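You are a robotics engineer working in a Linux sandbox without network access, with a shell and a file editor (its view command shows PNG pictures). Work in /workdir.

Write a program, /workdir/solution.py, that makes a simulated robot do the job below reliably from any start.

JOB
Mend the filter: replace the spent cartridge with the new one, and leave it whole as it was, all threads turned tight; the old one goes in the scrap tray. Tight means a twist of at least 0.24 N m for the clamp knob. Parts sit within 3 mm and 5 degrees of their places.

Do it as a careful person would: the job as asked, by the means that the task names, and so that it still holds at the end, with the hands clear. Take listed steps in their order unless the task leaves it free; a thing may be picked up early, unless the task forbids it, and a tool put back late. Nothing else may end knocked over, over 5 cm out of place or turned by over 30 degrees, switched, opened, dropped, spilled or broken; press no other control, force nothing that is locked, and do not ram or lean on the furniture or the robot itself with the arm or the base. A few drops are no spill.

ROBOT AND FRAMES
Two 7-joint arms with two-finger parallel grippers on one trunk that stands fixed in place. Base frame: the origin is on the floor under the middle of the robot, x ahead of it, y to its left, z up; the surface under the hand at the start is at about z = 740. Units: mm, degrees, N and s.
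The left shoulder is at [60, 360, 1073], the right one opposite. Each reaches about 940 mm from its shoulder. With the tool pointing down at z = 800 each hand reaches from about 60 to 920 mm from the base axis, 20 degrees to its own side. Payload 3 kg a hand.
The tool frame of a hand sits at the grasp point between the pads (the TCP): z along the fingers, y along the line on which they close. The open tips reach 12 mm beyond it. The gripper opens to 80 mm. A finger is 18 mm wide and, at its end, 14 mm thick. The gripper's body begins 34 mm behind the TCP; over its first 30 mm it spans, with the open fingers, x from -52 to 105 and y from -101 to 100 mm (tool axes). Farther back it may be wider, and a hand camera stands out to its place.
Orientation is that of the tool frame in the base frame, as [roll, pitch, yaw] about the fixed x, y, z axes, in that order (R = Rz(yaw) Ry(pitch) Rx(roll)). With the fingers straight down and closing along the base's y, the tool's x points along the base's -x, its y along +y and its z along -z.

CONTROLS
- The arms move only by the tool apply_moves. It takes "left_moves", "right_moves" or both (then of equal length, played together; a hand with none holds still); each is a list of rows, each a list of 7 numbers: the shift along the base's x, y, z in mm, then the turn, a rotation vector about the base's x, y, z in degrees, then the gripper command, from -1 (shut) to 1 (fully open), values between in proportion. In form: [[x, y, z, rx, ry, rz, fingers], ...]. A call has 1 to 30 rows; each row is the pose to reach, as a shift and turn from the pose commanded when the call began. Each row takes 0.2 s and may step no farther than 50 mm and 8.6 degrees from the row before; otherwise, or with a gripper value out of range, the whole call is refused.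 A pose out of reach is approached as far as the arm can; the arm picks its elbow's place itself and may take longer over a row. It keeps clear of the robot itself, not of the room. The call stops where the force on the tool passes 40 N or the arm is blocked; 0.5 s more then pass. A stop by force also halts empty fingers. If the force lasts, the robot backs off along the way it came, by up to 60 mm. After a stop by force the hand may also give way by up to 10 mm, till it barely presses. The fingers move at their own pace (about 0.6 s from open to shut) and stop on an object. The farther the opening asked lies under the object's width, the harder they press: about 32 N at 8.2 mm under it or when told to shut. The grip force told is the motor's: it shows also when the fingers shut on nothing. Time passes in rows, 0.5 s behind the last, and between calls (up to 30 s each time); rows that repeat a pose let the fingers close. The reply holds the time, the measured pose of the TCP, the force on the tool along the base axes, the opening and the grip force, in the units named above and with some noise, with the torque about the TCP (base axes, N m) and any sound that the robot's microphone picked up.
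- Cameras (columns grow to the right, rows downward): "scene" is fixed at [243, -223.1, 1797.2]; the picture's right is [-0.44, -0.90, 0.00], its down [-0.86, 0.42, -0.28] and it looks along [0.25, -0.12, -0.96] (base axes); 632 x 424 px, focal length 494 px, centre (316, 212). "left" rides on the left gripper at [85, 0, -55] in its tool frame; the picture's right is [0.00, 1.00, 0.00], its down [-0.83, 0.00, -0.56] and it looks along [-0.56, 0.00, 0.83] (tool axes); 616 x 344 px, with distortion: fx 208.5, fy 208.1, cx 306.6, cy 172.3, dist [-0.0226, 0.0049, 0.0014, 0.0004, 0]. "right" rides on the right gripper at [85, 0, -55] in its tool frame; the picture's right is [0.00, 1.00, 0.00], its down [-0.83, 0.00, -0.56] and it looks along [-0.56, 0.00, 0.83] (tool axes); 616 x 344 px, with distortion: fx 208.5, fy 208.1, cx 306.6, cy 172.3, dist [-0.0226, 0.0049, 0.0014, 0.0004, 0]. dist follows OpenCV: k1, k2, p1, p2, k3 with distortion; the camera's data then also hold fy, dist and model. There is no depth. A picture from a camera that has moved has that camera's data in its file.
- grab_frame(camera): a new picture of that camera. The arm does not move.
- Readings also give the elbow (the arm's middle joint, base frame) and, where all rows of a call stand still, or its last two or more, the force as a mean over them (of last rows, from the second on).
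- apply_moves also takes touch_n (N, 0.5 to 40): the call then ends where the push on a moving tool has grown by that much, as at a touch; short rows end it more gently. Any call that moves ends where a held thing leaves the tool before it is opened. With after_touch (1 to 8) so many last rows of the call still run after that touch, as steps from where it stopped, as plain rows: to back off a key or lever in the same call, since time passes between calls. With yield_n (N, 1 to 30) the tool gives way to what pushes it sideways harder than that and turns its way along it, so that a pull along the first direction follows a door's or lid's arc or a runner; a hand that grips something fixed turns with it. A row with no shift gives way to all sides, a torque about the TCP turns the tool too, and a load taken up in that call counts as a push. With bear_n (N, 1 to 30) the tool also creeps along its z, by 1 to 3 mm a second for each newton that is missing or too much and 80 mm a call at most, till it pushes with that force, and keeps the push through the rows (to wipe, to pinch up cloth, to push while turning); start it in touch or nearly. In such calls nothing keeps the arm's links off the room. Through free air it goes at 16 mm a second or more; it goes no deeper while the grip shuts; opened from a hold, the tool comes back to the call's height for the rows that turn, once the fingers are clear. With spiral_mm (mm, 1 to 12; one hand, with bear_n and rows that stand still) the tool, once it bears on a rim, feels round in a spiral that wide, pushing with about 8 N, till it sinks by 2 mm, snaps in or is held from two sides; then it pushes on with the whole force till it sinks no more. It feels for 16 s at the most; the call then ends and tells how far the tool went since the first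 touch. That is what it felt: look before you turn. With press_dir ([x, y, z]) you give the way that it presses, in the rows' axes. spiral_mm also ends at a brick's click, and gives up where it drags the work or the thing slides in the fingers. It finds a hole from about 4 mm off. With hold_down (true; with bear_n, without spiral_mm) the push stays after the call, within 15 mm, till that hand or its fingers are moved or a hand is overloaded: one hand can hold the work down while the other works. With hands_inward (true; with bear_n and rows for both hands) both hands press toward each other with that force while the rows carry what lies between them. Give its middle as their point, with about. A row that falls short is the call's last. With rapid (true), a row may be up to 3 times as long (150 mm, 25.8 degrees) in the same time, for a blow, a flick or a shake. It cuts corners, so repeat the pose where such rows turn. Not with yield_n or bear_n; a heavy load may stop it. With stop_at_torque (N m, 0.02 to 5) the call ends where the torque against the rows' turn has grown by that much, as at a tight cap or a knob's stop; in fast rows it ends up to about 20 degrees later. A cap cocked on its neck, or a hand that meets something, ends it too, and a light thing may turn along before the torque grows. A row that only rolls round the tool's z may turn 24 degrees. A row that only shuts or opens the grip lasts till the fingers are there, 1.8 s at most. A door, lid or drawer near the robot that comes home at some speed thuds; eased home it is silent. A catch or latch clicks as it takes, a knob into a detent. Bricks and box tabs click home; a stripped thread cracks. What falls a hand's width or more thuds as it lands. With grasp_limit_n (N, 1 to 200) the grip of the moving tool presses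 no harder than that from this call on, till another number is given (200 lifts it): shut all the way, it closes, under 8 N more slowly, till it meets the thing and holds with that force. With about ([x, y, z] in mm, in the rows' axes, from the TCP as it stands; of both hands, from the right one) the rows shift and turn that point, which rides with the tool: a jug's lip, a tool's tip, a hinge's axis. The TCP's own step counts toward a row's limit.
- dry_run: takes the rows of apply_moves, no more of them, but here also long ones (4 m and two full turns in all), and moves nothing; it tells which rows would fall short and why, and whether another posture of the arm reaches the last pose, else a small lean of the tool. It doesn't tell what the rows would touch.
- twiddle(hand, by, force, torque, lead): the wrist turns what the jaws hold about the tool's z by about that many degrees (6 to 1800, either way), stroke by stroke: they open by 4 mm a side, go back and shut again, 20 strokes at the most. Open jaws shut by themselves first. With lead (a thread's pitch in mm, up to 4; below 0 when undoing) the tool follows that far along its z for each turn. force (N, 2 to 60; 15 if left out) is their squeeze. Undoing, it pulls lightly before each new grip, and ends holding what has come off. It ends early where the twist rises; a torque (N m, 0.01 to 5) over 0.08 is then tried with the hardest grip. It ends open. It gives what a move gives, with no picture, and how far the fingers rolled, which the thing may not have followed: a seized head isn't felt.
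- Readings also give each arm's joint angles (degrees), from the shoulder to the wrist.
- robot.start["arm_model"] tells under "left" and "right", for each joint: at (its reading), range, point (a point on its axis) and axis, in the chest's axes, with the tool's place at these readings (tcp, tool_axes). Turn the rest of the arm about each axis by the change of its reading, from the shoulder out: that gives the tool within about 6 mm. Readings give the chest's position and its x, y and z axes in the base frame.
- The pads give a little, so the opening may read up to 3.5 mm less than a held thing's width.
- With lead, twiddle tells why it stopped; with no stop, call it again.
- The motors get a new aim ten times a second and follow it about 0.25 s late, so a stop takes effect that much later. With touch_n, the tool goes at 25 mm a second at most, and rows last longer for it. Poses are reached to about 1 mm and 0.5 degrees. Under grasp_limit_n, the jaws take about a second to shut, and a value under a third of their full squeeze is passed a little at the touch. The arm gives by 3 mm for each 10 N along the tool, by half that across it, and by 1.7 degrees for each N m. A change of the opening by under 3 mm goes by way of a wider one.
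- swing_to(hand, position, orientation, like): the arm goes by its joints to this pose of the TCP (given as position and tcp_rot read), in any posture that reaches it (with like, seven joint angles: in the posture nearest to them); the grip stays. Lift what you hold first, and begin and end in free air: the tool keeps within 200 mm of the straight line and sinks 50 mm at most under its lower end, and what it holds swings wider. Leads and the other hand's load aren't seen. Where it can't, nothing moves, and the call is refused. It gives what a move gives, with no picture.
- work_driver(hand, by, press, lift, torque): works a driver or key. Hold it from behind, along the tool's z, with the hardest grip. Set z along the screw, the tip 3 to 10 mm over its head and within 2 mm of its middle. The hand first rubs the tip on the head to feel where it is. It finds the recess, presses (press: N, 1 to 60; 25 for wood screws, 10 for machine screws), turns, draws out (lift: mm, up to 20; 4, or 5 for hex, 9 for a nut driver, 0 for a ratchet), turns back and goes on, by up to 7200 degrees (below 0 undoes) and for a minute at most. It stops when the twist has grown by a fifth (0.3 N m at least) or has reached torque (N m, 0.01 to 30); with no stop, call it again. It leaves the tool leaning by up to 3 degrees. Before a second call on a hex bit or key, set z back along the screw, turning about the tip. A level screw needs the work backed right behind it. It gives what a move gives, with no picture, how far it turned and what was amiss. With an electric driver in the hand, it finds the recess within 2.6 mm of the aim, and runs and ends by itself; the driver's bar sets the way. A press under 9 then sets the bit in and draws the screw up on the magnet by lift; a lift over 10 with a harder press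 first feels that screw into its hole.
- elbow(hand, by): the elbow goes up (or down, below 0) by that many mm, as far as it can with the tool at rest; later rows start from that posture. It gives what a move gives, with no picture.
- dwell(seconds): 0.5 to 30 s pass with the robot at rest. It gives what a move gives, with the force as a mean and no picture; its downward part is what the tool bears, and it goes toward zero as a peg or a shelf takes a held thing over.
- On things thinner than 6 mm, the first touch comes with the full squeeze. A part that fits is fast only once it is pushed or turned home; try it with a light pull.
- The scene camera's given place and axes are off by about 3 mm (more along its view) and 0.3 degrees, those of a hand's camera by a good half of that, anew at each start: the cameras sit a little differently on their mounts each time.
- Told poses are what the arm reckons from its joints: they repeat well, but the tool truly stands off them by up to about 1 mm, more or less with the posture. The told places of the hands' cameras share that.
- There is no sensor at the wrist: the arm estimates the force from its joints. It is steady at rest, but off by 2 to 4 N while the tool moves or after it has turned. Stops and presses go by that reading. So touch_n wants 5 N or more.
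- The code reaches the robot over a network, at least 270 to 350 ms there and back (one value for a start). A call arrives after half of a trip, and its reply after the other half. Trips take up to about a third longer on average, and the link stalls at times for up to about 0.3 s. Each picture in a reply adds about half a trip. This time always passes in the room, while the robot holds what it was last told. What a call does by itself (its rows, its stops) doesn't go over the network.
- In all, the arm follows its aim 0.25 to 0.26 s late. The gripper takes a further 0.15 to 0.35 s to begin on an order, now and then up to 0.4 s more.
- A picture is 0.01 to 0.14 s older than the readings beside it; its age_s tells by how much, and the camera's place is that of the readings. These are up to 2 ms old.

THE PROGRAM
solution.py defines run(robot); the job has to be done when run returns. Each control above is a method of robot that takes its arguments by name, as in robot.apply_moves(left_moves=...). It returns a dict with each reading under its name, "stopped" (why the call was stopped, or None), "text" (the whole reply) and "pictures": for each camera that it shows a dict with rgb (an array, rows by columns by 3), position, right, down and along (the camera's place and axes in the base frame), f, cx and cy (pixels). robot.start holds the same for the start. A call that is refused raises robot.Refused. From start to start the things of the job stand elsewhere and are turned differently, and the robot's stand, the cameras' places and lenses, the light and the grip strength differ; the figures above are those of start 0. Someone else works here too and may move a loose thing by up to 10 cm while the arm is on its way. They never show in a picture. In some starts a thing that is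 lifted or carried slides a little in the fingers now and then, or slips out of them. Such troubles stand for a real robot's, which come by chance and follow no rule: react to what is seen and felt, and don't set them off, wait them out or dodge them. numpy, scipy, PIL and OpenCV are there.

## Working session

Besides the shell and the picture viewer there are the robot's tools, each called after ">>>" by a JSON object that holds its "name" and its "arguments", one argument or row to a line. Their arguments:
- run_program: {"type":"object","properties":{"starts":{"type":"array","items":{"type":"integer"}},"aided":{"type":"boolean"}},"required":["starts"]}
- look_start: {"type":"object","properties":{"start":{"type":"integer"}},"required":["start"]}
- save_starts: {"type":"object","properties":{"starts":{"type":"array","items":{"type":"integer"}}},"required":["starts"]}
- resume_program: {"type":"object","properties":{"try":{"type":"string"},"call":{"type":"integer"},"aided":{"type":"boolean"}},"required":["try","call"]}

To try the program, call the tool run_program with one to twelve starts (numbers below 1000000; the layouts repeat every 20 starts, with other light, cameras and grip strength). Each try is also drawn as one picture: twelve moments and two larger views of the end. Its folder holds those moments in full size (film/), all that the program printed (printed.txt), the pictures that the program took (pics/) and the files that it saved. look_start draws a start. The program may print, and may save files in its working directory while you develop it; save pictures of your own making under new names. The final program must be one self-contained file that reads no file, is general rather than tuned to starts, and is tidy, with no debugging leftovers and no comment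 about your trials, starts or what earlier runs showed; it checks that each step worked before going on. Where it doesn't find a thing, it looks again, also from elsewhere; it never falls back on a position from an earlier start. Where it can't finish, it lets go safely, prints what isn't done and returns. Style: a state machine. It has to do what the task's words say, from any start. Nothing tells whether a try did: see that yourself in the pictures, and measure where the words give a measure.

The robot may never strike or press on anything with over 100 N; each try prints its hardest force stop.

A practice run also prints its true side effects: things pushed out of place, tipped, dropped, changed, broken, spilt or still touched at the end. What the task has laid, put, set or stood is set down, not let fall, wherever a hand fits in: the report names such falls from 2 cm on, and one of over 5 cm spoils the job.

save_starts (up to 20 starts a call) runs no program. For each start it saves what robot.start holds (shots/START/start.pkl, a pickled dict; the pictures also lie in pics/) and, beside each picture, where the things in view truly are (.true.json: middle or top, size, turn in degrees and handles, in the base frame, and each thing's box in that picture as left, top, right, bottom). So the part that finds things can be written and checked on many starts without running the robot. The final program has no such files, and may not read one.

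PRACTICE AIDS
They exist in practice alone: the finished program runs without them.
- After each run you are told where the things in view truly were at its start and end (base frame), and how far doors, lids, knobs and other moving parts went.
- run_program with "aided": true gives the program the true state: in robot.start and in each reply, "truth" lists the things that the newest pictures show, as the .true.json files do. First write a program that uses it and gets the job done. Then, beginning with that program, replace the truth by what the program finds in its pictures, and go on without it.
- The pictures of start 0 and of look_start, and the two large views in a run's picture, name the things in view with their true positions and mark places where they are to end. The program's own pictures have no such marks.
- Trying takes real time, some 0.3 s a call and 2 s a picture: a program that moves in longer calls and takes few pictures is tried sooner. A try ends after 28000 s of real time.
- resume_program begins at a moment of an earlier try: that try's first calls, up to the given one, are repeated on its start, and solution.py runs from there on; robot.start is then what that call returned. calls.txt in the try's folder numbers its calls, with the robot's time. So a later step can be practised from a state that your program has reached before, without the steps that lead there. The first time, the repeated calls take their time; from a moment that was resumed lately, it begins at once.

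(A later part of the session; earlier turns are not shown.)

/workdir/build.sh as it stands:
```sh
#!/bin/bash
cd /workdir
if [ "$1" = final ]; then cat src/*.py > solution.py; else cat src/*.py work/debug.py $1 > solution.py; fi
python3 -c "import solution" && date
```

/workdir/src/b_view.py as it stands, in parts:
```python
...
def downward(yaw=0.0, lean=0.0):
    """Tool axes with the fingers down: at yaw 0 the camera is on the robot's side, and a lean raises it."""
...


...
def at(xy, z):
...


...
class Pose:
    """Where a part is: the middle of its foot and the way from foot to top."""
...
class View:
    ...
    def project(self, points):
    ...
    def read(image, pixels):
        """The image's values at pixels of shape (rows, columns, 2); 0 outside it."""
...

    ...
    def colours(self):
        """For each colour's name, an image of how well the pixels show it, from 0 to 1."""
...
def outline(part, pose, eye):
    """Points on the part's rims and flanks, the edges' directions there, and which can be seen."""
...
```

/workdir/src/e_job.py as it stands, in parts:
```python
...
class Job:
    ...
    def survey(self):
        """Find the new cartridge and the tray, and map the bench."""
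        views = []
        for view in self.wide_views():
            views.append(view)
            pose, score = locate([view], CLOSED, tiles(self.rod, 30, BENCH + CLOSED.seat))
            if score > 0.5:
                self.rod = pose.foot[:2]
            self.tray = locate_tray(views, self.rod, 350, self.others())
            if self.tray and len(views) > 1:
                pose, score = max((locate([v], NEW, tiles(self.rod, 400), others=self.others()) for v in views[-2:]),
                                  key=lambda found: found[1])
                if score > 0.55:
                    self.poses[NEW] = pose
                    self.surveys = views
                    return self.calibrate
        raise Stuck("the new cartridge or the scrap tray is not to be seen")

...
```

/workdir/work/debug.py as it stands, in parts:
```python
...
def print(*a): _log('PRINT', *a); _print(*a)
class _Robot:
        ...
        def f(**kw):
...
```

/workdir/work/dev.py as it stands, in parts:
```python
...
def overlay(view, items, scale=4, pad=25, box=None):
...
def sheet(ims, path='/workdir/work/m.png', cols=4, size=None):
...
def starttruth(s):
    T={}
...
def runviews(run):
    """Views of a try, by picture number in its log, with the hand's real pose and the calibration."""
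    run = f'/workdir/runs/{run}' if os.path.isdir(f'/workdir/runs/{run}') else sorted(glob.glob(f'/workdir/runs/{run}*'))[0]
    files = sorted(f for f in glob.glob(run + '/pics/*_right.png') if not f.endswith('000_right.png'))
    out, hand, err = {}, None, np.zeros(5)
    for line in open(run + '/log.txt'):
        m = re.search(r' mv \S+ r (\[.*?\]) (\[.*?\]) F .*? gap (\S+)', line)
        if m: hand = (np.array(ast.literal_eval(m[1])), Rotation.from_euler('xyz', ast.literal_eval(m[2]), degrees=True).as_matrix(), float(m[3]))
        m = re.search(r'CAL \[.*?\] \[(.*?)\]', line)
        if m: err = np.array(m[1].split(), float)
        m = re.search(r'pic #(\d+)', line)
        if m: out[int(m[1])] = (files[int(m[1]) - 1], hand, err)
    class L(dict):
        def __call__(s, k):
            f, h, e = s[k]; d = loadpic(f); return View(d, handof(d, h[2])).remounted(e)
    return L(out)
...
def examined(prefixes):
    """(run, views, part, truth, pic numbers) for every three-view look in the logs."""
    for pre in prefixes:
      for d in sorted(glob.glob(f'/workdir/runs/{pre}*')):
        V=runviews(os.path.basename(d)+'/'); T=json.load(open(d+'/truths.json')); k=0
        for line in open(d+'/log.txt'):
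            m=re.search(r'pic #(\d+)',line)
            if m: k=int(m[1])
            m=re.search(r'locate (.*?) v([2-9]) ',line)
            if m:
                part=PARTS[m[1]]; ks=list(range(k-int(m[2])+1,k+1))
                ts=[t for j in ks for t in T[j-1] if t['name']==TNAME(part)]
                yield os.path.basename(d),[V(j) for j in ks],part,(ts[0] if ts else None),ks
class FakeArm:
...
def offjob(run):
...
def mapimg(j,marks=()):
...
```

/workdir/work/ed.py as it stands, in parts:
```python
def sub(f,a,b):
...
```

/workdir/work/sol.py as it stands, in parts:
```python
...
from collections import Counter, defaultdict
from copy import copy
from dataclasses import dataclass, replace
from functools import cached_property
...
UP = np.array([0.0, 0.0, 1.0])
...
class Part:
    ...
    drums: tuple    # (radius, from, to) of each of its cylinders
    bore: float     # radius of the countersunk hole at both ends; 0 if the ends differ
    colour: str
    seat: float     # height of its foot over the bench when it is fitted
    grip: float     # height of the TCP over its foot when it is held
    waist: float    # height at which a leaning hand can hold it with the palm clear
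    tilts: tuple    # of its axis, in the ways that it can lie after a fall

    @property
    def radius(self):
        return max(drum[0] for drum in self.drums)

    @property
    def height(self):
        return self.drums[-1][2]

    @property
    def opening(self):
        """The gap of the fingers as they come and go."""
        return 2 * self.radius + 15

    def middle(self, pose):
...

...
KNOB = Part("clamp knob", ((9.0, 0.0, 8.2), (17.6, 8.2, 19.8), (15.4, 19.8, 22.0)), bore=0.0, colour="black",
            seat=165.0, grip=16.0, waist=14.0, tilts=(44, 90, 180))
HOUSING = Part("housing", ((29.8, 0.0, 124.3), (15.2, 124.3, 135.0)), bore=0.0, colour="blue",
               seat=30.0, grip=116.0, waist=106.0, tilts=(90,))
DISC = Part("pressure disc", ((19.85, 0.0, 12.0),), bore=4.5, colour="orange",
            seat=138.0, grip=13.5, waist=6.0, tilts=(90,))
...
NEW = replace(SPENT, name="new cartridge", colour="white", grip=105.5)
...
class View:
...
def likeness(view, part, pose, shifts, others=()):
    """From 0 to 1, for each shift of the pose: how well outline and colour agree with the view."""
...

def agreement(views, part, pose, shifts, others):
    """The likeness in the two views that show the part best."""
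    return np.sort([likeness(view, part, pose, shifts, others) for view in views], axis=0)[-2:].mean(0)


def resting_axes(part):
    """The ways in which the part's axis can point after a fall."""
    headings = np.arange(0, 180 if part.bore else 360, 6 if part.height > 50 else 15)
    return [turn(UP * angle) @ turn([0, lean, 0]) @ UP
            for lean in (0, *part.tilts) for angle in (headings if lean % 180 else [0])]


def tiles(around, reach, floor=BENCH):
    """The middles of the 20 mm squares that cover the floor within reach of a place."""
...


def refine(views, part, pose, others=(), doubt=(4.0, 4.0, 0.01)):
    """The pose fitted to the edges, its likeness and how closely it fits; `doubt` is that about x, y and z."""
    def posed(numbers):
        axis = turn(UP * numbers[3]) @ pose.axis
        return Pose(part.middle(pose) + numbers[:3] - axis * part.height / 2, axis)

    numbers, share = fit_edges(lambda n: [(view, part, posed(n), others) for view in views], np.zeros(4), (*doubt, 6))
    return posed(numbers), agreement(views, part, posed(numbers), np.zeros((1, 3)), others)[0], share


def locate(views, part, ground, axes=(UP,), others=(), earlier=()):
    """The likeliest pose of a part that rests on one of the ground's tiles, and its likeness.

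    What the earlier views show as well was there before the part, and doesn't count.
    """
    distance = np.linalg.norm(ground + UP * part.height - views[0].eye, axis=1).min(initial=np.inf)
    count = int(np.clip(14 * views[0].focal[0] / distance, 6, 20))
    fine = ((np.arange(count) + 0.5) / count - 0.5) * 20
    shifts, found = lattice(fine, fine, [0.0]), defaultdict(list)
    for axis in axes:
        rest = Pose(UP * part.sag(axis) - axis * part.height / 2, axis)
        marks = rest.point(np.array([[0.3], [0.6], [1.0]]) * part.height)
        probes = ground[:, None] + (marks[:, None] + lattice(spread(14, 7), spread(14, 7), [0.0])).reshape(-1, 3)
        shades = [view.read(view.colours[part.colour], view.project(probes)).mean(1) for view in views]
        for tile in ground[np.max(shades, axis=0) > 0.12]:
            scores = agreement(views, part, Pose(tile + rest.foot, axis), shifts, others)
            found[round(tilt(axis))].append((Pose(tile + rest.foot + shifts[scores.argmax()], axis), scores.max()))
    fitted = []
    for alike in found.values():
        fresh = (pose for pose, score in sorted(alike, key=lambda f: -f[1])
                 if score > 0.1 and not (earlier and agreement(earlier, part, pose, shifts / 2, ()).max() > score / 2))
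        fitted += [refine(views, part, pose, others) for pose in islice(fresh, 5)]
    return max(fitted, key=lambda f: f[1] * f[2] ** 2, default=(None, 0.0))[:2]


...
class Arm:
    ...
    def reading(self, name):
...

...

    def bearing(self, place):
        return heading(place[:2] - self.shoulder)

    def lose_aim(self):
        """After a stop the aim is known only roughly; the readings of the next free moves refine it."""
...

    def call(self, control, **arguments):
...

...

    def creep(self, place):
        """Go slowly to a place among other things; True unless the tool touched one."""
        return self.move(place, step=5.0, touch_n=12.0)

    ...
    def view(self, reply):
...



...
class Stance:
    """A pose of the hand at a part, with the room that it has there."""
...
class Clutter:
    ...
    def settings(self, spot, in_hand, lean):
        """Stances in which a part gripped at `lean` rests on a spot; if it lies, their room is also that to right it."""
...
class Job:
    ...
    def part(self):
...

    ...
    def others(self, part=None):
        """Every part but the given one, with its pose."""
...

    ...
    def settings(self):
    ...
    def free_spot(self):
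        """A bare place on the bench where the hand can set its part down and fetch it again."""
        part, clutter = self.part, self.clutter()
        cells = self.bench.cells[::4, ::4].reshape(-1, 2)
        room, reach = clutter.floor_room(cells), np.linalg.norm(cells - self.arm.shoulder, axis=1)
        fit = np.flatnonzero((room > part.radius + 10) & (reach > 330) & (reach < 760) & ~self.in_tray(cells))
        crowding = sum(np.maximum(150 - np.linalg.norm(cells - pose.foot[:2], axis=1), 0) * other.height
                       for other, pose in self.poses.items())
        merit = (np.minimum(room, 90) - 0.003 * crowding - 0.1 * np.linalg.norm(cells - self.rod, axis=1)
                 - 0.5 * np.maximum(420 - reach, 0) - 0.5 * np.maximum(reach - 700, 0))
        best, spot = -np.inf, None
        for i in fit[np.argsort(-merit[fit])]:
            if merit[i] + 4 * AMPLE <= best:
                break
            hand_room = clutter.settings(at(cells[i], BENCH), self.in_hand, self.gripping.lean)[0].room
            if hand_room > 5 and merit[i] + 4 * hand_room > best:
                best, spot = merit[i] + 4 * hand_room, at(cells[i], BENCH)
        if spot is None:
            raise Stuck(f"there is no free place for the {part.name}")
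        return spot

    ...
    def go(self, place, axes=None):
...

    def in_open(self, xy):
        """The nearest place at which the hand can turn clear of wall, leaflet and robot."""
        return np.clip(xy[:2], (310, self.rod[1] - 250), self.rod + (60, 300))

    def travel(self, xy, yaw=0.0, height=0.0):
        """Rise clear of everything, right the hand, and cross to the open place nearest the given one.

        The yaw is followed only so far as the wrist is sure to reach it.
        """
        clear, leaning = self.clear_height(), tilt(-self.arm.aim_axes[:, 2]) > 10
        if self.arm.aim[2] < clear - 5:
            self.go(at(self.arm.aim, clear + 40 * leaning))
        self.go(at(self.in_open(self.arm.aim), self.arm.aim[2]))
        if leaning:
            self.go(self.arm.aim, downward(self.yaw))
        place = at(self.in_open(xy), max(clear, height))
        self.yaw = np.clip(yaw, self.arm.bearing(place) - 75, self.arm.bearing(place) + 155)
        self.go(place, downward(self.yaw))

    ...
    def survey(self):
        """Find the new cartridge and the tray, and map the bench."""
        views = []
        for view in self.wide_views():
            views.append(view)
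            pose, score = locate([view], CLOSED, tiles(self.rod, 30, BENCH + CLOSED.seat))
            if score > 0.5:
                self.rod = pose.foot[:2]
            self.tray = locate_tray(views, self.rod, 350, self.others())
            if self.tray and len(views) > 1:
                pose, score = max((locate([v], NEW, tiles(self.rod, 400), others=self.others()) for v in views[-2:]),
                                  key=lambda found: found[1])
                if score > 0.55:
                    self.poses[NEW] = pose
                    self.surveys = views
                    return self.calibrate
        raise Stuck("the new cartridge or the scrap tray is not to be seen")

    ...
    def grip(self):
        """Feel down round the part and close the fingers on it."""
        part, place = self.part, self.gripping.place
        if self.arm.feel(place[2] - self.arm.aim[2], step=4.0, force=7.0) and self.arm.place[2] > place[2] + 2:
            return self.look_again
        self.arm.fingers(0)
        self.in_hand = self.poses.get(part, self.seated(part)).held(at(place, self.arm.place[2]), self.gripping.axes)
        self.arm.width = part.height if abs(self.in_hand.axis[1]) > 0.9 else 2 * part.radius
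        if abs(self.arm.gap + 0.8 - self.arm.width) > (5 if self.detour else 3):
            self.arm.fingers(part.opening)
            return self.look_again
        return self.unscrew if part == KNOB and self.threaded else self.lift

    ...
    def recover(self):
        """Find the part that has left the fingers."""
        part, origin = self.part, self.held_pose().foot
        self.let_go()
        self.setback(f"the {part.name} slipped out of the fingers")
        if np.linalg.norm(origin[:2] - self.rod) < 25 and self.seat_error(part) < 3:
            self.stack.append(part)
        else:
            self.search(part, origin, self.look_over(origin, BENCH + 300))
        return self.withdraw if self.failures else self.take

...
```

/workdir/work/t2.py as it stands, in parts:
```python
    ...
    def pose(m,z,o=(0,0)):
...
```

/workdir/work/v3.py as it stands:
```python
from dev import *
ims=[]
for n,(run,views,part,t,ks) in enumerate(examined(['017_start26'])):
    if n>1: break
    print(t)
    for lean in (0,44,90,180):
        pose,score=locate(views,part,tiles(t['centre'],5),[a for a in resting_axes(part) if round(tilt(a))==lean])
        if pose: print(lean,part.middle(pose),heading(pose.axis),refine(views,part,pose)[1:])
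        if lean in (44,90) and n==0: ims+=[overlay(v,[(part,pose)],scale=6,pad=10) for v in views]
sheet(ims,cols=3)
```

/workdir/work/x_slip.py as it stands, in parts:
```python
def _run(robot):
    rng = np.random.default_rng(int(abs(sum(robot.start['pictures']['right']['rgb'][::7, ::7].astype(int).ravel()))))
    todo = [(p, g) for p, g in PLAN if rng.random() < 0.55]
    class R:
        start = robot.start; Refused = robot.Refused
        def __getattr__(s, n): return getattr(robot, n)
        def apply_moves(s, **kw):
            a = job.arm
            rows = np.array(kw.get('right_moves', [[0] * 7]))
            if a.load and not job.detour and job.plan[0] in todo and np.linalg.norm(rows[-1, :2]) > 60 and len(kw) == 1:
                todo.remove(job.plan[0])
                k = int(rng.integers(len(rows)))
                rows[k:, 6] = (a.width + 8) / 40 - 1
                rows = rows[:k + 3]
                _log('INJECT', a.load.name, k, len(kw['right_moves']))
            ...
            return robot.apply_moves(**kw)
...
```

```bash
cd /workdir/work && cat > e19.py <<'EOF'
from ed import *
sub('c','''def agreement(views, part, pose, shifts, others):
    """The likeness in the two views that show the part best."""
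    return np.sort([likeness(view, part, pose, shifts, others) for view in views], axis=0)[-2:].mean(0)
''','''def agreement(views, part, pose, shifts, others=(), count=2):
    """The mean likeness in the few views that show the part best."""
    return np.sort([likeness(view, part, pose, shifts, others) for view in views], axis=0)[-count:].mean(0)
''')
sub('c','''Pose(tile + rest.foot, axis), shifts, others)
''','''Pose(tile + rest.foot, axis), shifts, others, count=3)
''')
sub('c','shifts / 2, ())','shifts / 2)')
EOF
python3 e19.py; sed -i 's/if m: out\[int(m\[1\])\] = (files/if m and int(m[1]) <= len(files): out[int(m[1])] = (files/; s/yield os.path.basename(d),\[V(j) for j in ks\]/if k in V: yield os.path.basename(d),[V(j) for j in ks]/' dev.py; ls ../runs/013_start19/pics | wc -l; grep -c "pic #" ../runs/013_start19/log.txt; python3 -c "import dev"; python3 v4.py 017_start26; sed -i 's/n==0/n==1/' v3.py; python3 v3.py
```

```text
30
12
017_start26 90 BAD 44:0.29(0.84) 90:0.28(0.73) 0:0.21(0.80)
017_start26 90 BAD 44:0.27(0.84) 90:0.23(0.68) 0:0.23(0.82)
017_start26 90 BAD 44:0.28(0.81) 90:0.26(0.69) 0:0.24(0.81)
017_start26 90 OK  90:0.21(0.67) 44:0.20(0.74) 0:0.15(0.72)
017_start26 90 BAD 44:0.28(0.82) 0:0.20(0.79) 90:0.19(0.64)
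{'name': 'clamp knob', 'centre': [734.0, -350.0, 757.0], 'size': [36.0, 34.0, 22.0], 'yaw': 146.0, 'tilt': 90, 'foot_top_z': [733.0, 782.0]}
0 [ 735.03 -353.6   751.  ] 0.0 (np.float64(0.797265661785943), np.float64(0.5155754877792446))
44 [ 734.42 -354.9   754.24] 151.72462563337118 (np.float64(0.8369501176318715), np.float64(0.5859457627253005))
90 [ 734.59 -350.13  757.6 ] -125.27814267991249 (np.float64(0.7328671332849307), np.float64(0.6212722117419052))
180 [ 739.05 -351.24  751.  ] 0.0 (np.float64(0.7759623055684239), np.float64(0.4757045668171158))
{'name': 'clamp knob', 'centre': [733.0, -354.0, 757.0], 'size': [36.0, 34.0, 22.0], 'yaw': 151.0, 'tilt': 90, 'foot_top_z': [733.0, 782.0]}
0 [ 733.58 -358.39  751.  ] 0.0 (np.float64(0.8177493130763889), np.float64(0.5268458609181859))
44 [ 732.38 -359.49  754.24] 139.00774192681953 (np.float64(0.8358530381831051), np.float64(0.5672804810598697))
90 [ 732.94 -354.74  757.6 ] -120.96809962555304 (np.float64(0.675652263396167), np.float64(0.5854882866856922))
180 [ 737.66 -356.1   751.  ] 0.0 (np.float64(0.7715406623053863), np.float64(0.46751257213835273))
```

View /workdir/work/m.png

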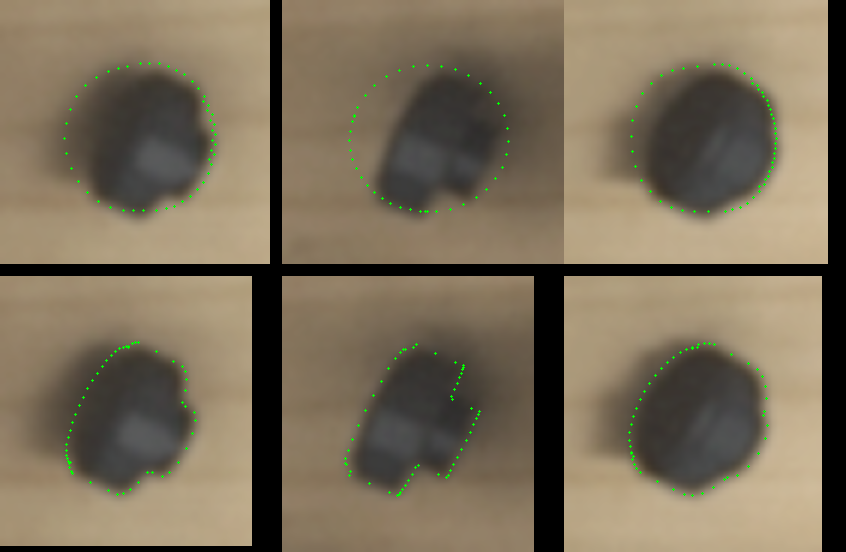

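```bash
cd /workdir/work && cat > e20.py <<'EOF'
from ed import *
sub('c','''def resting_axes(part):''','''def filling(view, part, pose):
    """From 0 to 1: how little of the bench shows within the part's outline."""
    points, _, shown = outline(part, pose, view.eye)
    pixels = view.project(0.8 * points[shown] + 0.2 * part.middle(pose))[None]
    return np.maximum(view.read(view.colours[part.colour], pixels), 1 - view.read(view.colours["wood"], pixels)).mean()


def resting_axes(part):''')
sub('c','''    return posed(numbers), agreement(views, part, posed(numbers), np.zeros((1, 3)), others)[0], share
''','''    fitted = posed(numbers)
    closeness = share * np.mean([filling(view, part, fitted) for view in views])
    return fitted, agreement(views, part, fitted, np.zeros((1, 3)), others)[0], closeness
''')
EOF
python3 e20.py; python3 -c "import dev"; python3 v4.py 013 016 015_start18 015_start19 > v1.out & python3 v4.py 017 015_start17 > v2.out; wait; cat v1.out v2.out
```

```text
013_start1 0 OK  0:0.53(0.89) 44:0.43(0.85) 180:0.15(0.80)
013_start17 90 OK  90:0.44(0.81) 44:0.05(0.49) 0:0.04(0.56)
013_start17 90 OK  90:0.34(0.77) 44:0.10(0.74) 0:0.02(0.56)
013_start17 90 OK  90:0.36(0.79) 44:0.10(0.73) 180:0.02(0.48)
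013_start18 180 OK  180:0.67(0.89) 0:0.38(0.88) 44:0.34(0.85)
013_start18 180 OK  180:0.74(0.89) 0:0.14(0.76) 44:0.12(0.70)
013_start18 180 OK  180:0.74(0.89) 44:0.12(0.70) 0:0.12(0.80)
013_start19 180 OK  180:0.74(0.89) 44:0.11(0.68) 0:0.10(0.77)
016_start22 0 OK  0:0.58(0.86) 44:0.51(0.87) 180:0.24(0.84)
016_start25 0 OK  0:0.71(0.90) 44:0.56(0.89) 180:0.27(0.87)
015_start18 180 OK  180:0.78(0.90) 44:0.27(0.88) 0:0.26(0.87)
015_start18 180 OK  180:0.74(0.89) 0:0.13(0.73) 44:0.11(0.69)
015_start19 90 OK  90:0.43(0.87) 44:0.24(0.81) 0:0.17(0.80)
015_start19 90 OK  90:0.31(0.78) 44:0.07(0.58) 0:0.04(0.56)
015_start19 0 OK  0:0.55(0.86) 44:0.44(0.84) 180:0.18(0.79)
017_start26 90 OK  90:0.26(0.73) 44:0.19(0.83) 0:0.13(0.80)
017_start26 90 OK  90:0.22(0.68) 44:0.21(0.84) 0:0.16(0.82)
017_start26 90 OK  90:0.25(0.69) 44:0.19(0.83) 0:0.16(0.81)
017_start26 90 OK  90:0.19(0.67) 44:0.12(0.74) 0:0.10(0.72)
017_start26 90 BAD 44:0.19(0.82) 90:0.18(0.64) 0:0.15(0.79)
017_start27 46 OK  44:0.61(0.89) 0:0.18(0.79) 180:0.11(0.75)
017_start27 0 OK  0:0.61(0.89) 44:0.48(0.87) 180:0.20(0.81)
017_start28 0 OK  0:0.65(0.90) 44:0.48(0.88) 180:0.21(0.86)
017_start29 0 OK  0:0.57(0.89) 44:0.46(0.87) 180:0.19(0.79)
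017_start31 90 OK  90:0.34(0.81) 44:0.18(0.81) 0:0.10(0.84)
017_start31 90 OK  90:0.37(0.79) 44:0.10(0.64) 0:0.07(0.72)
017_start31 0 OK  0:0.62(0.89) 44:0.43(0.87) 180:0.23(0.86)
015_start17 90 OK  90:0.31(0.76) 44:0.04(0.55) 0:0.03(0.51)
015_start17 90 OK  90:0.50(0.84) 44:0.12(0.65) 0:0.11(0.70)
```

```bash
cd /workdir && sed -n 157,162p runs/017_start28/calls.txt | cut -c1-150; cat > solution.py <<'EOF'
def run(robot):
    s=robot.start; print(s['right_position'],s['right_tcp_rot'],s['right_joint angles'],s['right_elbow'],s['time'])
    r=robot.swing_to(hand='right',position=s['right_position'],orientation=s['right_tcp_rot'],like=[18,0,33,135,0,55,66])
    print([l for l in r['text'].split('\n') if not l.startswith(('left','chest'))])
EOF
```

```text
157 416.7 s grab_frame
158 420.6 s apply_moves
159 423.0 s apply_moves
160 426.7 s apply_moves
161 427.9 s apply_moves
162 430.1 s apply_moves
```

>>> {"name": "resume_program", "arguments": {
  "try": "017_start28",
  "call": 159,
  "aided": true
}}

```text
start 28: the program ran to its end; ended at 426 s after 1 calls; force stops 0; side effects: filter housing is still touched; picture: runs/018_start28/film.png
truly, at the start (base frame, mm): new cartridge middle [580.0, 46.0, 790.0], turned 145.0 degrees; filter housing middle [540.0, -135.0, 837.0], turned -90.0 degrees; clamp knob middle [540.0, -135.0, 916.0], turned -90.0 degrees; scrap tray top [483.0, -313.0, 744.0], turned 101.0 degrees
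truly, at the end (base frame, mm): new cartridge middle [580.0, 46.0, 790.0], turned 145.0 degrees; pressure disc middle [540.0, -135.0, 884.0], turned -90.0 degrees; filter housing middle [439.0, 57.0, 1093.0], turned 42.0 degrees; clamp knob middle [488.0, 103.0, 751.0], turned 129.0 degrees; spent cartridge middle [540.0, -135.0, 828.0], turned -90.0 degrees; scrap tray top [483.0, -313.0, 744.0], turned 101.0 degrees; ball washer middle [415.0, 164.0, 745.0], turned 90.0 degrees; seal ring middle [480.0, 164.0, 744.0], turned 90.0 degrees; ball washer middle [415.0, 222.0, 745.0], turned 90.0 degrees; brass collar middle [545.0, 164.0, 746.0], turned 90.0 degrees; seal ring middle [480.0, 222.0, 744.0], turned 90.0 degrees; tap bonnet middle [610.0, 164.0, 755.0], turned 90.0 degrees; brass collar middle [545.0, 222.0, 746.0], turned 90.0 degrees; ball washer middle [415.0, 280.0, 745.0], turned 90.0 degrees; seal ring middle [480.0, 280.0, 744.0], turned 90.0 degrees; tap bonnet middle [610.0, 222.0, 755.0], turned 90.0 degrees
[408.1, 65.6, 1118.8] [-180.0, 0.0, 164.5] [113.6, -3.1, -61.9, 113.1, -2.9, 68.4, 68.4] [117.8, -310.8, 1391.0] 423.0
['time: 426.3', 'right_position: [408.1, 65.3, 1118.9]', 'right_tcp_rot: [-180.0, 0.0, 164.5]', 'right_force: [0.9, 0.3, -0.9]', 'right_wrist_torque: [0.07, 0.06, -0.03]', 'right_finger_gap: 59.0', 'right_gripper_force: 43.1', 'right_joint angles: [55.0, -1.5, -4.3, 113.2, -0.1, 68.3, 66.3]', 'right_elbow: [107.0, -303.1, 1391.0]']
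```

```bash
cd /workdir/work && cat > e21.py <<'EOF'
from ed import *
sub('d','''    def bearing(self, place):''','''    @property
    def twisted(self):
        """Whether the upper arm has wound so far that the elbow would swing out sideways."""
        return abs(self.reading("joint angles")[2] - self.bearing(self.aim) / 2) > 55

    def bearing(self, place):''')
sub('d','''    def creep(self, place):''','''    def untwist(self):
        """Take up the usual posture, with the elbow high, for the tool's present pose."""
        joints = self.reading("joint angles")
        joints[[0, 2, 4]] = self.bearing(self.aim) / 2, self.bearing(self.aim) / 2, 0.0
        with suppress(self.robot.Refused):
            self.call("swing_to", hand=self.side, position=self.place.tolist(),
                      orientation=self.reading("tcp_rot").tolist(), like=joints.tolist())
            self.lose_aim()

    def creep(self, place):''')
sub('a','from copy import copy\n','from contextlib import suppress\nfrom copy import copy\n')
sub('e','''        The yaw is followed only so far as the wrist is sure to reach it.
''','''        The yaw is followed only so far as the wrist is sure to reach it. A load is not turned over the filter.
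''')
sub('e','''        place = at(self.in_open(xy), max(clear, height))
        self.yaw = np.clip(yaw, self.arm.bearing(place) - 75, self.arm.bearing(place) + 155)
''','''        if self.arm.twisted:
            self.go(at(self.arm.aim, max(self.arm.aim[2], clear + 60)))
            self.arm.untwist()
        place = at(self.in_open(xy), max(clear, height))
        before, self.yaw = self.yaw, np.clip(yaw, self.arm.bearing(place) - 75, self.arm.bearing(place) + 155)
        if self.arm.load and abs(self.yaw - before) > 20:
            if self.over_filter(self.arm.aim):
                self.go(place)
            elif self.over_filter(place):
                self.go(self.arm.aim, downward(self.yaw))
''')
sub('e','''    def in_open(self, xy):''','''    def over_filter(self, place):
        return np.linalg.norm(place[:2] - self.rod) < 25

    def in_open(self, xy):''')
sub('e','if np.linalg.norm(origin[:2] - self.rod) < 25 and','if self.over_filter(origin) and')
sub('e','''        before, self.yaw = self.yaw, np.clip(''','''        self.yaw = np.clip(''')
sub('e','''abs(self.yaw - before) > 20:''','''np.linalg.norm(downward(self.yaw) - self.arm.aim_axes) > 0.5:''')
sub('e','''                 - 0.5 * np.maximum(420 - reach, 0)''','''                 - 0.3 * np.maximum(self.rod[0] - 50 - cells[:, 0], 0)
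                 - 0.5 * np.maximum(420 - reach, 0)''')
sub('e','''        self.arm.width = part.height if abs(self.in_hand.axis[1]) > 0.9 else 2 * part.radius
        if abs(self.arm.gap + 0.8 - self.arm.width) > (5 if self.detour else 3):
''','''        self.arm.width = self.arm.gap + 0.8
        least = min(part.height, 2 * part.radius) - 2 if self.detour else 2 * part.radius
        if not least - 3 < self.arm.width < 2 * part.radius + 3:
''')
EOF
python3 e21.py; cat k3.py
```

```text
from dev import *
sheet([mapimg(offjob(r)) for r in ['013_start17','013_start4','013_start0','013_start19','013_start18','013_start1']],cols=3)
```

```bash
cd /workdir/work && cat > k7.py <<'EOF'
from dev import *
ims=[]
for r in sys.argv[1:]:
    j=offjob(r); marks=[]; j.gripping=Stance(np.zeros(3),0,0,25); out=[]
    for part in (KNOB,HOUSING,DISC):
        j.stack.remove(part); j.arm.load=part; j.arm.place=at(j.rod,1060); j.arm.axes=downward(); j.in_hand=Pose(np.array([0,0,part.grip]),-UP)
        t=time.process_time(); j.spot=j.free_spot(); s=j.settings()[0]; t=time.process_time()-t
        out.append('%s y%d r%d %.1fs'%((j.spot[:2]-j.rod).round(),s.yaw,s.room,t)); j.poses[part]=Pose(j.spot,UP); j.plan.pop(0); j.arm.load=None
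    print(r,*out); ims.append(mapimg(j,[j.poses[HOUSING].foot]))
sheet(ims,cols=4,size=330)
EOF
python3 k7.py $(cd ../runs; ls -d 016* 017*)
```

```text
016_start20 [ 72. 136.] y0 r25 0.3s [-24. 200.] y0 r25 0.2s [  24. -296.] y-60 r24 0.2s
016_start21 [ 56. 168.] y-15 r25 0.3s [  40. -120.] y-30 r25 0.2s [  -8. -312.] y-75 r25 0.4s
016_start22 [  8. 168.] y0 r25 0.3s [-104.  120.] y0 r25 0.2s [104. 152.] y45 r23 0.2s
016_start23 [ 72. 136.] y0 r25 0.2s [-24. 200.] y0 r25 0.1s [   8. -312.] y-90 r25 1.1s
016_start24 [ -24. -280.] y-30 r24 0.3s [-104.  104.] y0 r25 0.1s [ 56. 200.] y165 r23 0.2s
016_start25 [ 72. 136.] y0 r25 0.2s [-24. 184.] y0 r25 0.1s [  -8. -312.] y-105 r25 0.4s
017_start26 [104. 120.] y15 r25 0.3s [ 120. -104.] y0 r25 0.2s [-104.  184.] y0 r25 0.3s
017_start27 [-72. 200.] y0 r25 0.3s [   8. -312.] y-75 r25 0.2s [-104.  104.] y0 r25 0.2s
017_start28 [-72. 136.] y0 r25 0.2s [-120.   -8.] y0 r25 0.2s [-120.  216.] y-30 r25 0.3s
017_start29 [ 40. 200.] y0 r25 0.2s [  56. -296.] y-60 r25 0.1s [-104.  216.] y-15 r25 0.4s
017_start30 [-56. 152.] y0 r25 0.2s [-120.  -88.] y0 r25 0.1s [ 40. 200.] y-30 r25 0.2s
017_start31 [ 88. 152.] y180 r25 0.4s [  -8. -296.] y-60 r25 0.2s [-120.   88.] y0 r25 0.2s
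```

View /workdir/work/m.png

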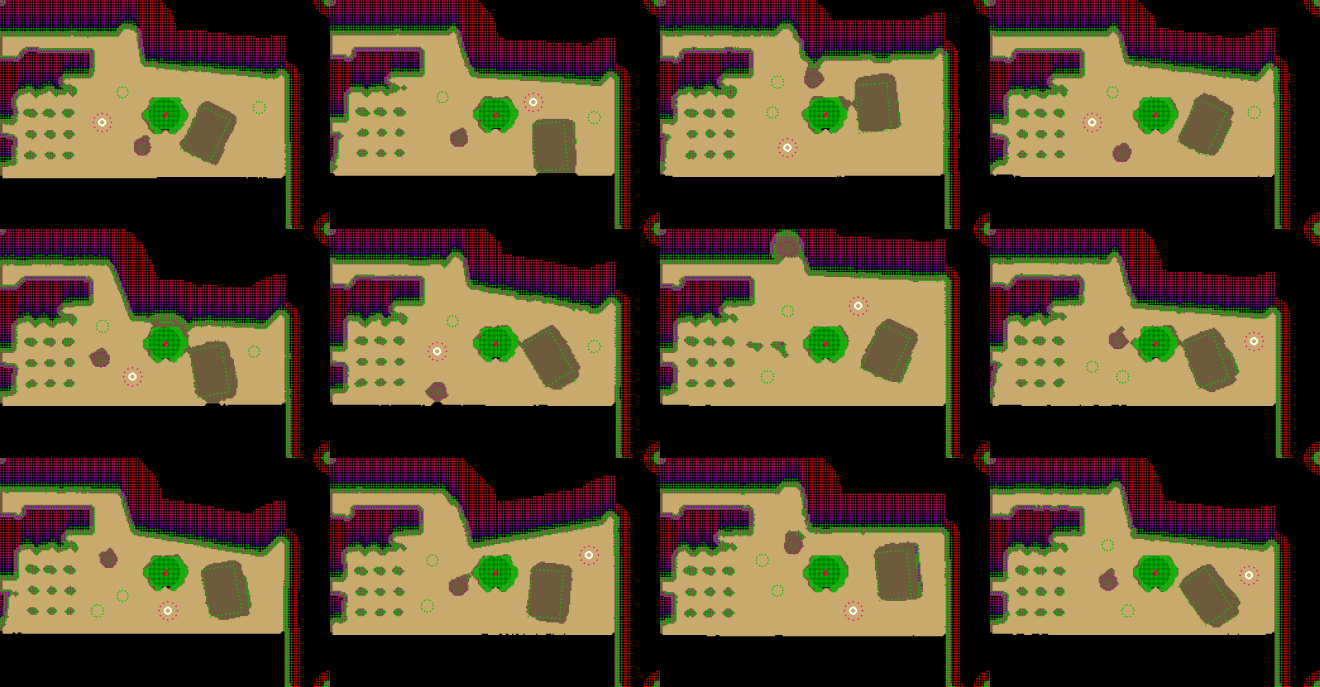

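```bash
cd /workdir && for d in runs/01[35-7]*; do echo -n "$(basename $d) "; sed -n '/STATE survey/,/STATE calibrate/p' $d/log.txt | grep "locate new" | sed -E 's/.*-> //; s/tilt [0-9]+ hd -?[0-9]+//; s/foot.*//; s/ +/ /g; s/\.[0-9]* /  /;s/\.[0-9]* /  /; s/790\.0? ?//g; s/\.0,//g; s/ +/ /g' | paste -sd'|'; done; cd work; python3 - <<'EOF'
from dev import *
j=offjob('017_start26')
ims=[overlay(v,[(NEW,j.poses[NEW]),(NEW,Pose(np.array([557,-36,740.]),UP))],scale=2,box=(0,0,616,344)) for v in j.vs[:2]]
sheet(ims,cols=1)
for v in j.vs[:2]:
    for p in (j.poses[NEW],Pose(np.array([557,-36,740.]),UP)): print(refine([v],NEW,p,j.others(NEW))[1:])
EOF
```

```text
013_start0 [ 440 -262 ] 0.83 TRUE [441 -262 ] |[ 440 -262 ] 0.74 TRUE [441 -262 ] 
013_start1 [461 -17 ] 0.83 TRUE [461 -20 ] |[460 -17 ] 0.87 TRUE [461 -20 ] 
013_start17 [359 -29 ] 0.80 TRUE [363 -29 ] |[359 -29 ] 0.83 TRUE [363 -29 ] 
013_start18 [ 659 -150 ] 0.81 TRUE [659 -150 ] |[ 659 -152 ] 0.82 TRUE [659 -150 ] 
013_start19 [ 518 -121 ] 0.68 TRUE [520 -115 ] |[ 517 -125 ] 0.87 TRUE [520 -115 ] 
013_start4 [439 16 ] 0.72 TRUE [443 18 ] |[439 16 ] 0.83 TRUE [443 18 ] 
015_start0 [ 441 -262 ] 0.85 TRUE [441 -262 ] |[ 440 -262 ] 0.75 TRUE [441 -262 ] 
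015_start1 [461 -18 ] 0.79 TRUE [461 -20 ] |[460 -17 ] 0.87 TRUE [461 -20 ] 
015_start17 [359 -29 ] 0.80 TRUE [363 -29 ] |[360 -29 ] 0.84 TRUE [363 -29 ] 
015_start18 [ 659 -150 ] 0.81 TRUE [659 -150 ] |[ 659 -152 ] 0.81 TRUE [659 -150 ] 
015_start19 [ 518 -121 ] 0.69 TRUE [520 -115 ] |[ 517 -125 ] 0.87 TRUE [520 -115 ] 
015_start4 [439 16 ] 0.72 TRUE [443 18 ] |[440 16 ] 0.83 TRUE [443 18 ] 
016_start20 [ 436 -262 ] 0.84 TRUE [441 -262 ] |[ 436 -260 ] 0.76 TRUE [441 -262 ] 
016_start21 [461 -19 ] 0.74 TRUE [461 -20 ] |[462 -21 ] 0.80 TRUE [461 -20 ] 
016_start22 [650 -94 ] 0.69 TRUE [652 -98 ] |[649 -95 ] 0.73 TRUE [652 -98 ] 
016_start23 [315 -28 ] 0.81 TRUE [319 -29 ] |[315 -29 ] 0.82 TRUE [319 -29 ] 
016_start24 [441 19 ] 0.75 TRUE [443 18 ] |[440 20 ] 0.84 TRUE [443 18 ] 
016_start25 [386 -52 ] 0.85 TRUE [386 -52 ] |[387 -53 ] 0.91 TRUE [386 -52 ] 
017_start26 [555 -36 ] 0.65 TRUE [557 -36 ] |[556 -35 ] 0.82 TRUE [557 -36 ] 
017_start27 [549 -18 ] 0.77 TRUE [549 -16 ] |[549 -17 ] 0.86 TRUE [549 -16 ] 
017_start28 [579 44 ] 0.68 TRUE [580 46 ] |[581 43 ] 0.83 TRUE [580 46 ] 
017_start29 [ 492 -266 ] 0.68 TRUE [495 -268 ] |[ 493 -266 ] 0.81 TRUE [495 -268 ] 
017_start30 [673 -84 ] 0.78 TRUE [676 -84 ] |[674 -82 ] 0.80 TRUE [676 -84 ] 
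017_start31 [609 -84 ] 0.65 TRUE [612 -85 ] |[610 -85 ] 0.84 TRUE [612 -85 ] 
(np.float64(0.33698834214534296), np.float64(0.2731744527548093))
(np.float64(0.6520848864299679), np.float64(0.48141410627406733))
(np.float64(0.6972685863955949), np.float64(0.6282862155543545))
(np.float64(0.8236788750757337), np.float64(0.43737061807999034))
```

View /workdir/work/m.png

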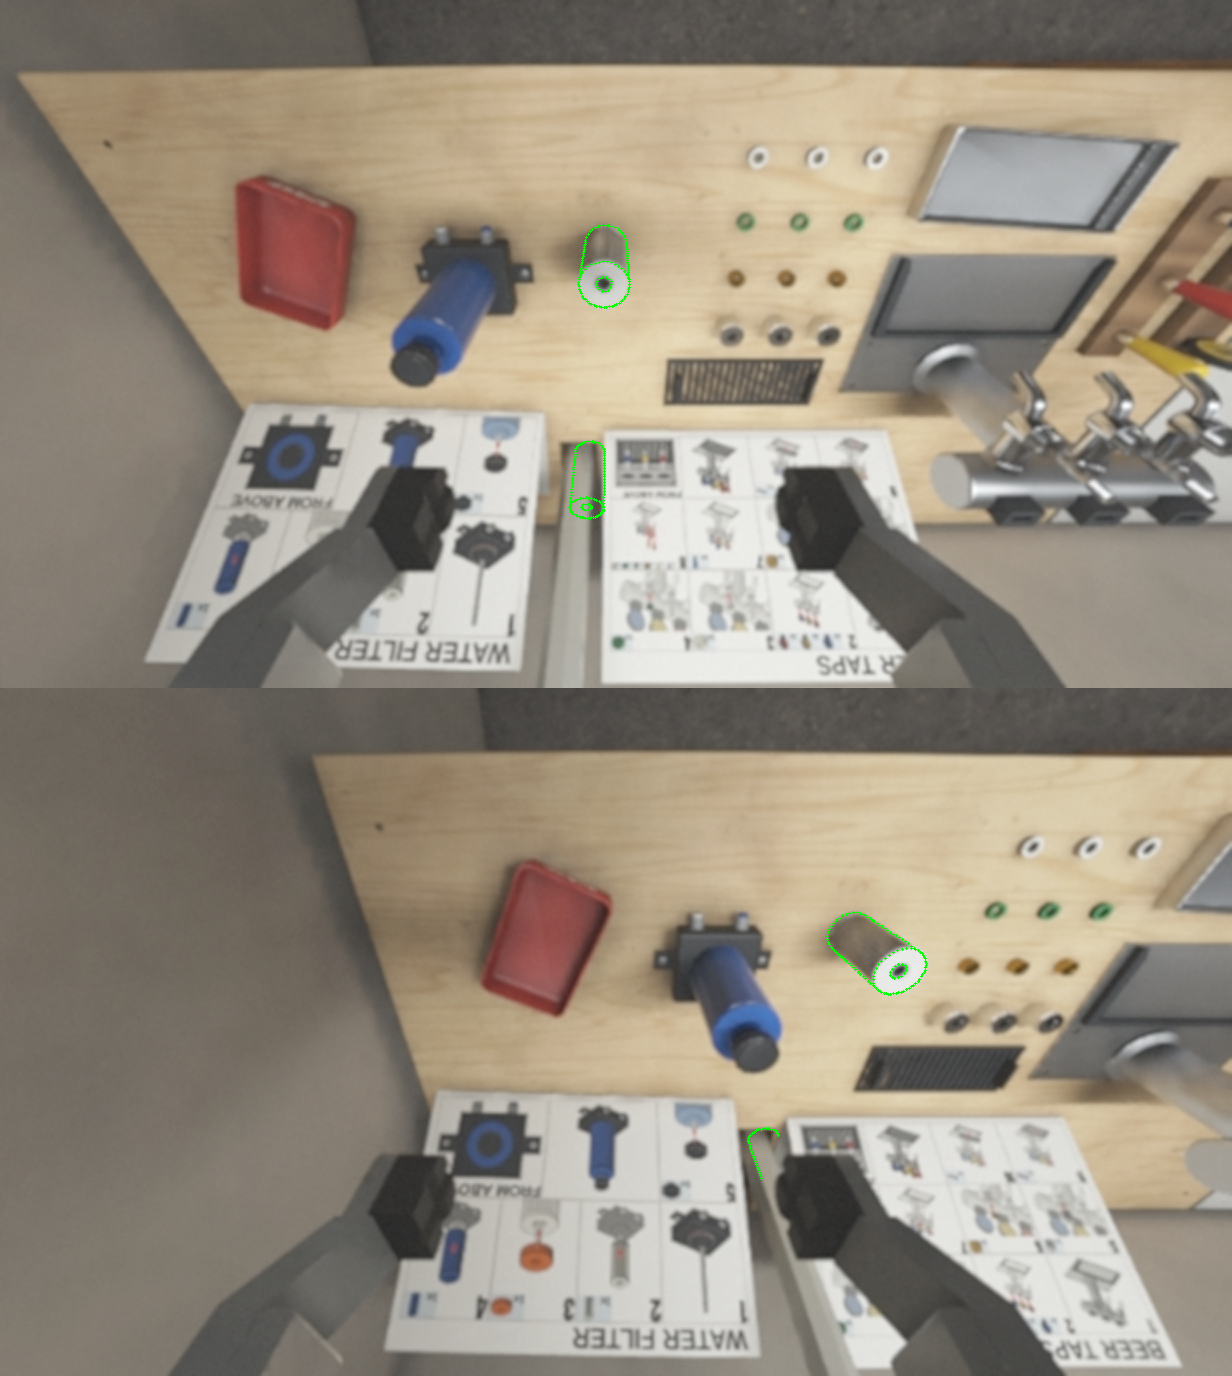

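```bash
cd /workdir/work && cat > e22.py <<'EOF'
from ed import *
sub('c','''    return max(fitted, key=lambda f: f[1] * f[2] ** 2, default=(None, 0.0))[:2]
''','''    if not fitted:
        return None, 0.0
    place = part.middle(max(fitted, key=lambda f: f[1])[0])
    rivals = [f for f in fitted if np.linalg.norm(part.middle(f[0]) - place) < 20]
    return max(rivals, key=lambda f: f[1] * f[2] ** 2)[:2]
''')
sub('c','''    closeness = share * np.mean([filling(view, part, fitted) for view in views])
    return fitted, agreement(views, part, fitted, np.zeros((1, 3)), others)[0], closeness
''','''    if part.colour == "black":      # its shadow has edges that fit as well
        share *= np.mean([filling(view, part, fitted) for view in views])
    return fitted, agreement(views, part, fitted, np.zeros((1, 3)), others)[0], share
''')
sub('e','''                pose, score = max((locate([v], NEW, tiles(self.rod, 400), others=self.others()) for v in views[-2:]),
                                  key=lambda found: found[1])
''','''                pose, score = locate(views, NEW, tiles(self.rod, 400), others=self.others())
''')
sub('e','0.3 * np.maximum(self.rod[0] - 50','0.2 * np.maximum(self.rod[0] - 50')
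sub('e','- 0.1 * np.linalg.norm(cells - self.rod','- 0.2 * np.linalg.norm(cells - self.rod')
EOF
python3 e22.py; sed -i 's/j.poses\[NEW\]=max.*/j.poses[NEW],j.score=locate(vs,NEW,tiles(j.rod,400),others=j.others())/' dev.py; cat > k8.py <<'EOF'
from dev import *
for r in sys.argv[1:]:
    try: j=offjob(r)
    except Exception as e: print(r,'skip',repr(e)[:40]); continue
    t=starttruth(int(r.split('start')[1])%20)['new cartridge']['centre']
    g=tiles(j.rod,400); g=g[np.linalg.norm(g[:,:2]-t[:2],axis=1)>40]
    err=(j.poses[NEW].foot[:2]-t[:2]).round()
    p,s=locate(j.vs[:-4],NEW,g,others=j.others(NEW))
    j.gripping=Stance(np.zeros(3),0,0,25); out=[]
    for part in (KNOB,HOUSING,DISC):
        j.stack.remove(part); j.arm.load=part; j.arm.place=at(j.rod,1060); j.arm.axes=downward(); j.in_hand=Pose(np.array([0,0,part.grip]),-UP)
        j.spot=j.free_spot(); st=j.settings()[0]
        out.append('%s y%d r%d'%((j.spot[:2]-j.rod).round().astype(int),st.yaw,st.room)); j.poses[part]=Pose(j.spot,UP); j.plan.pop(0); j.arm.load=None
    print(r,err,'%.2f false %.2f'%(j.score,s),*out,flush=True)
EOF
python3 -c "import dev"; R=$(cd ../runs; ls -d 009* 010* 011* 015* 016* 017*); python3 k8.py $(echo $R | tr ' ' '\n' | awk 'NR%2') > v1.out & python3 k8.py $(echo $R | tr ' ' '\n' | awk 'NR%2==0') > v2.out; wait; sort v1.out v2.out | sed -E 's/ +/ /g'
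```

```text
009_start4 [-3. -2.] 0.77 false 0.33 [-104 88] y90 r25 [ 56 184] y0 r25 [ -24 -280] y-30 r24
010_start2 [-4. -3.] 0.62 false 0.42 [-40 152] y-15 r25 [ 72 152] y0 r25 [-104 88] y0 r25
010_start3 [-1. -1.] 0.83 false 0.30 [ 72 136] y0 r25 [-24 200] y0 r25 [104 72] y-15 r18
010_start5 [ 1. -2.] 0.83 false 0.34 [ 72 136] y0 r25 [-24 184] y0 r25 [120 72] y-15 r25
010_start6 [-3. -0.] 0.78 false 0.50 [104 120] y15 r25 [136 -24] y30 r25 [-120 -56] y0 r25
010_start7 [-4. -3.] 0.79 false 0.31 [-104 104] y0 r25 [-72 200] y0 r25 [-120 -8] y0 r25
010_start8 [-3. -4.] 0.81 false 0.34 [-104 120] y0 r25 [-120 -8] y0 r25 [-104 216] y-30 r25
011_start10 [1. 0.] 0.77 false 0.46 [-56 152] y0 r25 [-104 -88] y0 r25 [-120 72] y0 r25
011_start11 [-1. 1.] 0.72 false 0.30 [-120 88] y0 r25 [ 72 120] y0 r25 [-120 -8] y-30 r25
011_start12 [-2. -3.] 0.75 false 0.43 [104 136] y195 r24 [ 88 -120] y0 r25 [-120 -8] y0 r25
011_start13 [0. 1.] 0.82 false 0.31 [-104 120] y0 r25 [-120 -8] y0 r25 [-88 216] y15 r25
011_start14 [-1. -0.] 0.84 false 0.35 [ 72 136] y0 r25 [-104 -104] y0 r25 [-120 72] y15 r25
011_start15 [-1. -0.] 0.84 false 0.30 [ 72 152] y15 r25 [-120 -72] y0 r25 [-104 88] y90 r25
011_start16 [-2. 0.] 0.79 false 0.29 [ 8 -168] y0 r25 [ 40 184] y0 r25 [ -24 -280] y0 r25
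011_start9 [-3. -2.] 0.76 false 0.30 [ 56 168] y-15 r25 [ 56 -104] y-15 r25 [-24 216] y-75 r25
015_start0 [-0. -1.] 0.80 false 0.38 [ 72 136] y0 r25 [-24 200] y0 r25 [ -72 -296] y-60 r25
015_start1 [-0. 2.] 0.83 false 0.30 [ 56 152] y-15 r25 [ 40 -120] y-30 r25 [-120 -24] y45 r25
015_start17 [-3. -1.] 0.82 false 0.49 [ 72 136] y0 r25 [ 104 -136] y0 r25 [ -8 200] y15 r25
015_start18 [ 1. -2.] 0.80 false 0.34 [-72 136] y0 r25 [-120 8] y0 r25 [-24 216] y-60 r25
015_start19 [-2. -8.] 0.75 false 0.48 [104 104] y0 r25 [ 88 -120] y0 r25 [-72 120] y75 r25
015_start4 [-3. -2.] 0.77 false 0.33 [-104 88] y90 r25 [ 56 184] y0 r25 [ -24 -280] y-30 r24
016_start20 [-5. 0.] 0.78 false 0.37 [ 72 136] y0 r25 [-24 200] y0 r25 [ -72 -296] y-60 r25
016_start21 [ 1. -0.] 0.77 false 0.31 [ 72 152] y0 r24 [ 40 -120] y-30 r25 [-120 -8] y30 r25
016_start22 [-2. 3.] 0.70 false 0.33 [-56 152] y0 r25 [ 56 168] y0 r25 [-120 72] y0 r25
016_start23 [-3. 0.] 0.81 false 0.32 [ 72 136] y0 r25 [-24 200] y0 r25 [104 72] y-15 r18
016_start24 [-2. 2.] 0.79 false 0.30 [-104 88] y90 r25 [ 72 184] y0 r25 [ -24 -280] y-30 r24
016_start25 [ 1. -1.] 0.88 false 0.34 [ 72 136] y0 r25 [-24 184] y0 r25 [120 72] y-15 r25
017_start26 [-1. -0.] 0.73 false 0.52 [120 88] y0 r25 [ 120 -104] y0 r25 [-120 -56] y0 r25
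017_start27 [ 1. -3.] 0.80 false 0.30 [-104 120] y0 r25 [-120 -8] y0 r25 [-24 216] y-45 r24
017_start28 [ 1. -2.] 0.75 false 0.30 [-104 120] y0 r25 [-120 -8] y0 r25 [-104 216] y-30 r25
017_start29 [-2. 2.] 0.74 false 0.30 [ 56 168] y-15 r25 [ 56 -88] y-15 r25 [-104 216] y-15 r25
017_start30 [-3. -0.] 0.77 false 0.47 [-56 152] y0 r25 [-120 -88] y0 r25 [-120 72] y0 r25
017_start31 [-2. -0.] 0.74 false 0.31 [-120 88] y0 r25 [ 72 120] y0 r25 [-136 -40] y-15 r25
```

```bash
cd /workdir && sed -i 's/                if score > 0.55:/                if score > 0.58:/' src/e_job.py && sed -i "s/if rng.random() < 0.55\]/if rng.random() < (0.3 if (p, g) == PLAN[1] else 0.6)]/" work/x_slip.py && ./build.sh work/x_slip.py
```

```text
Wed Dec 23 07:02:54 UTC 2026
```

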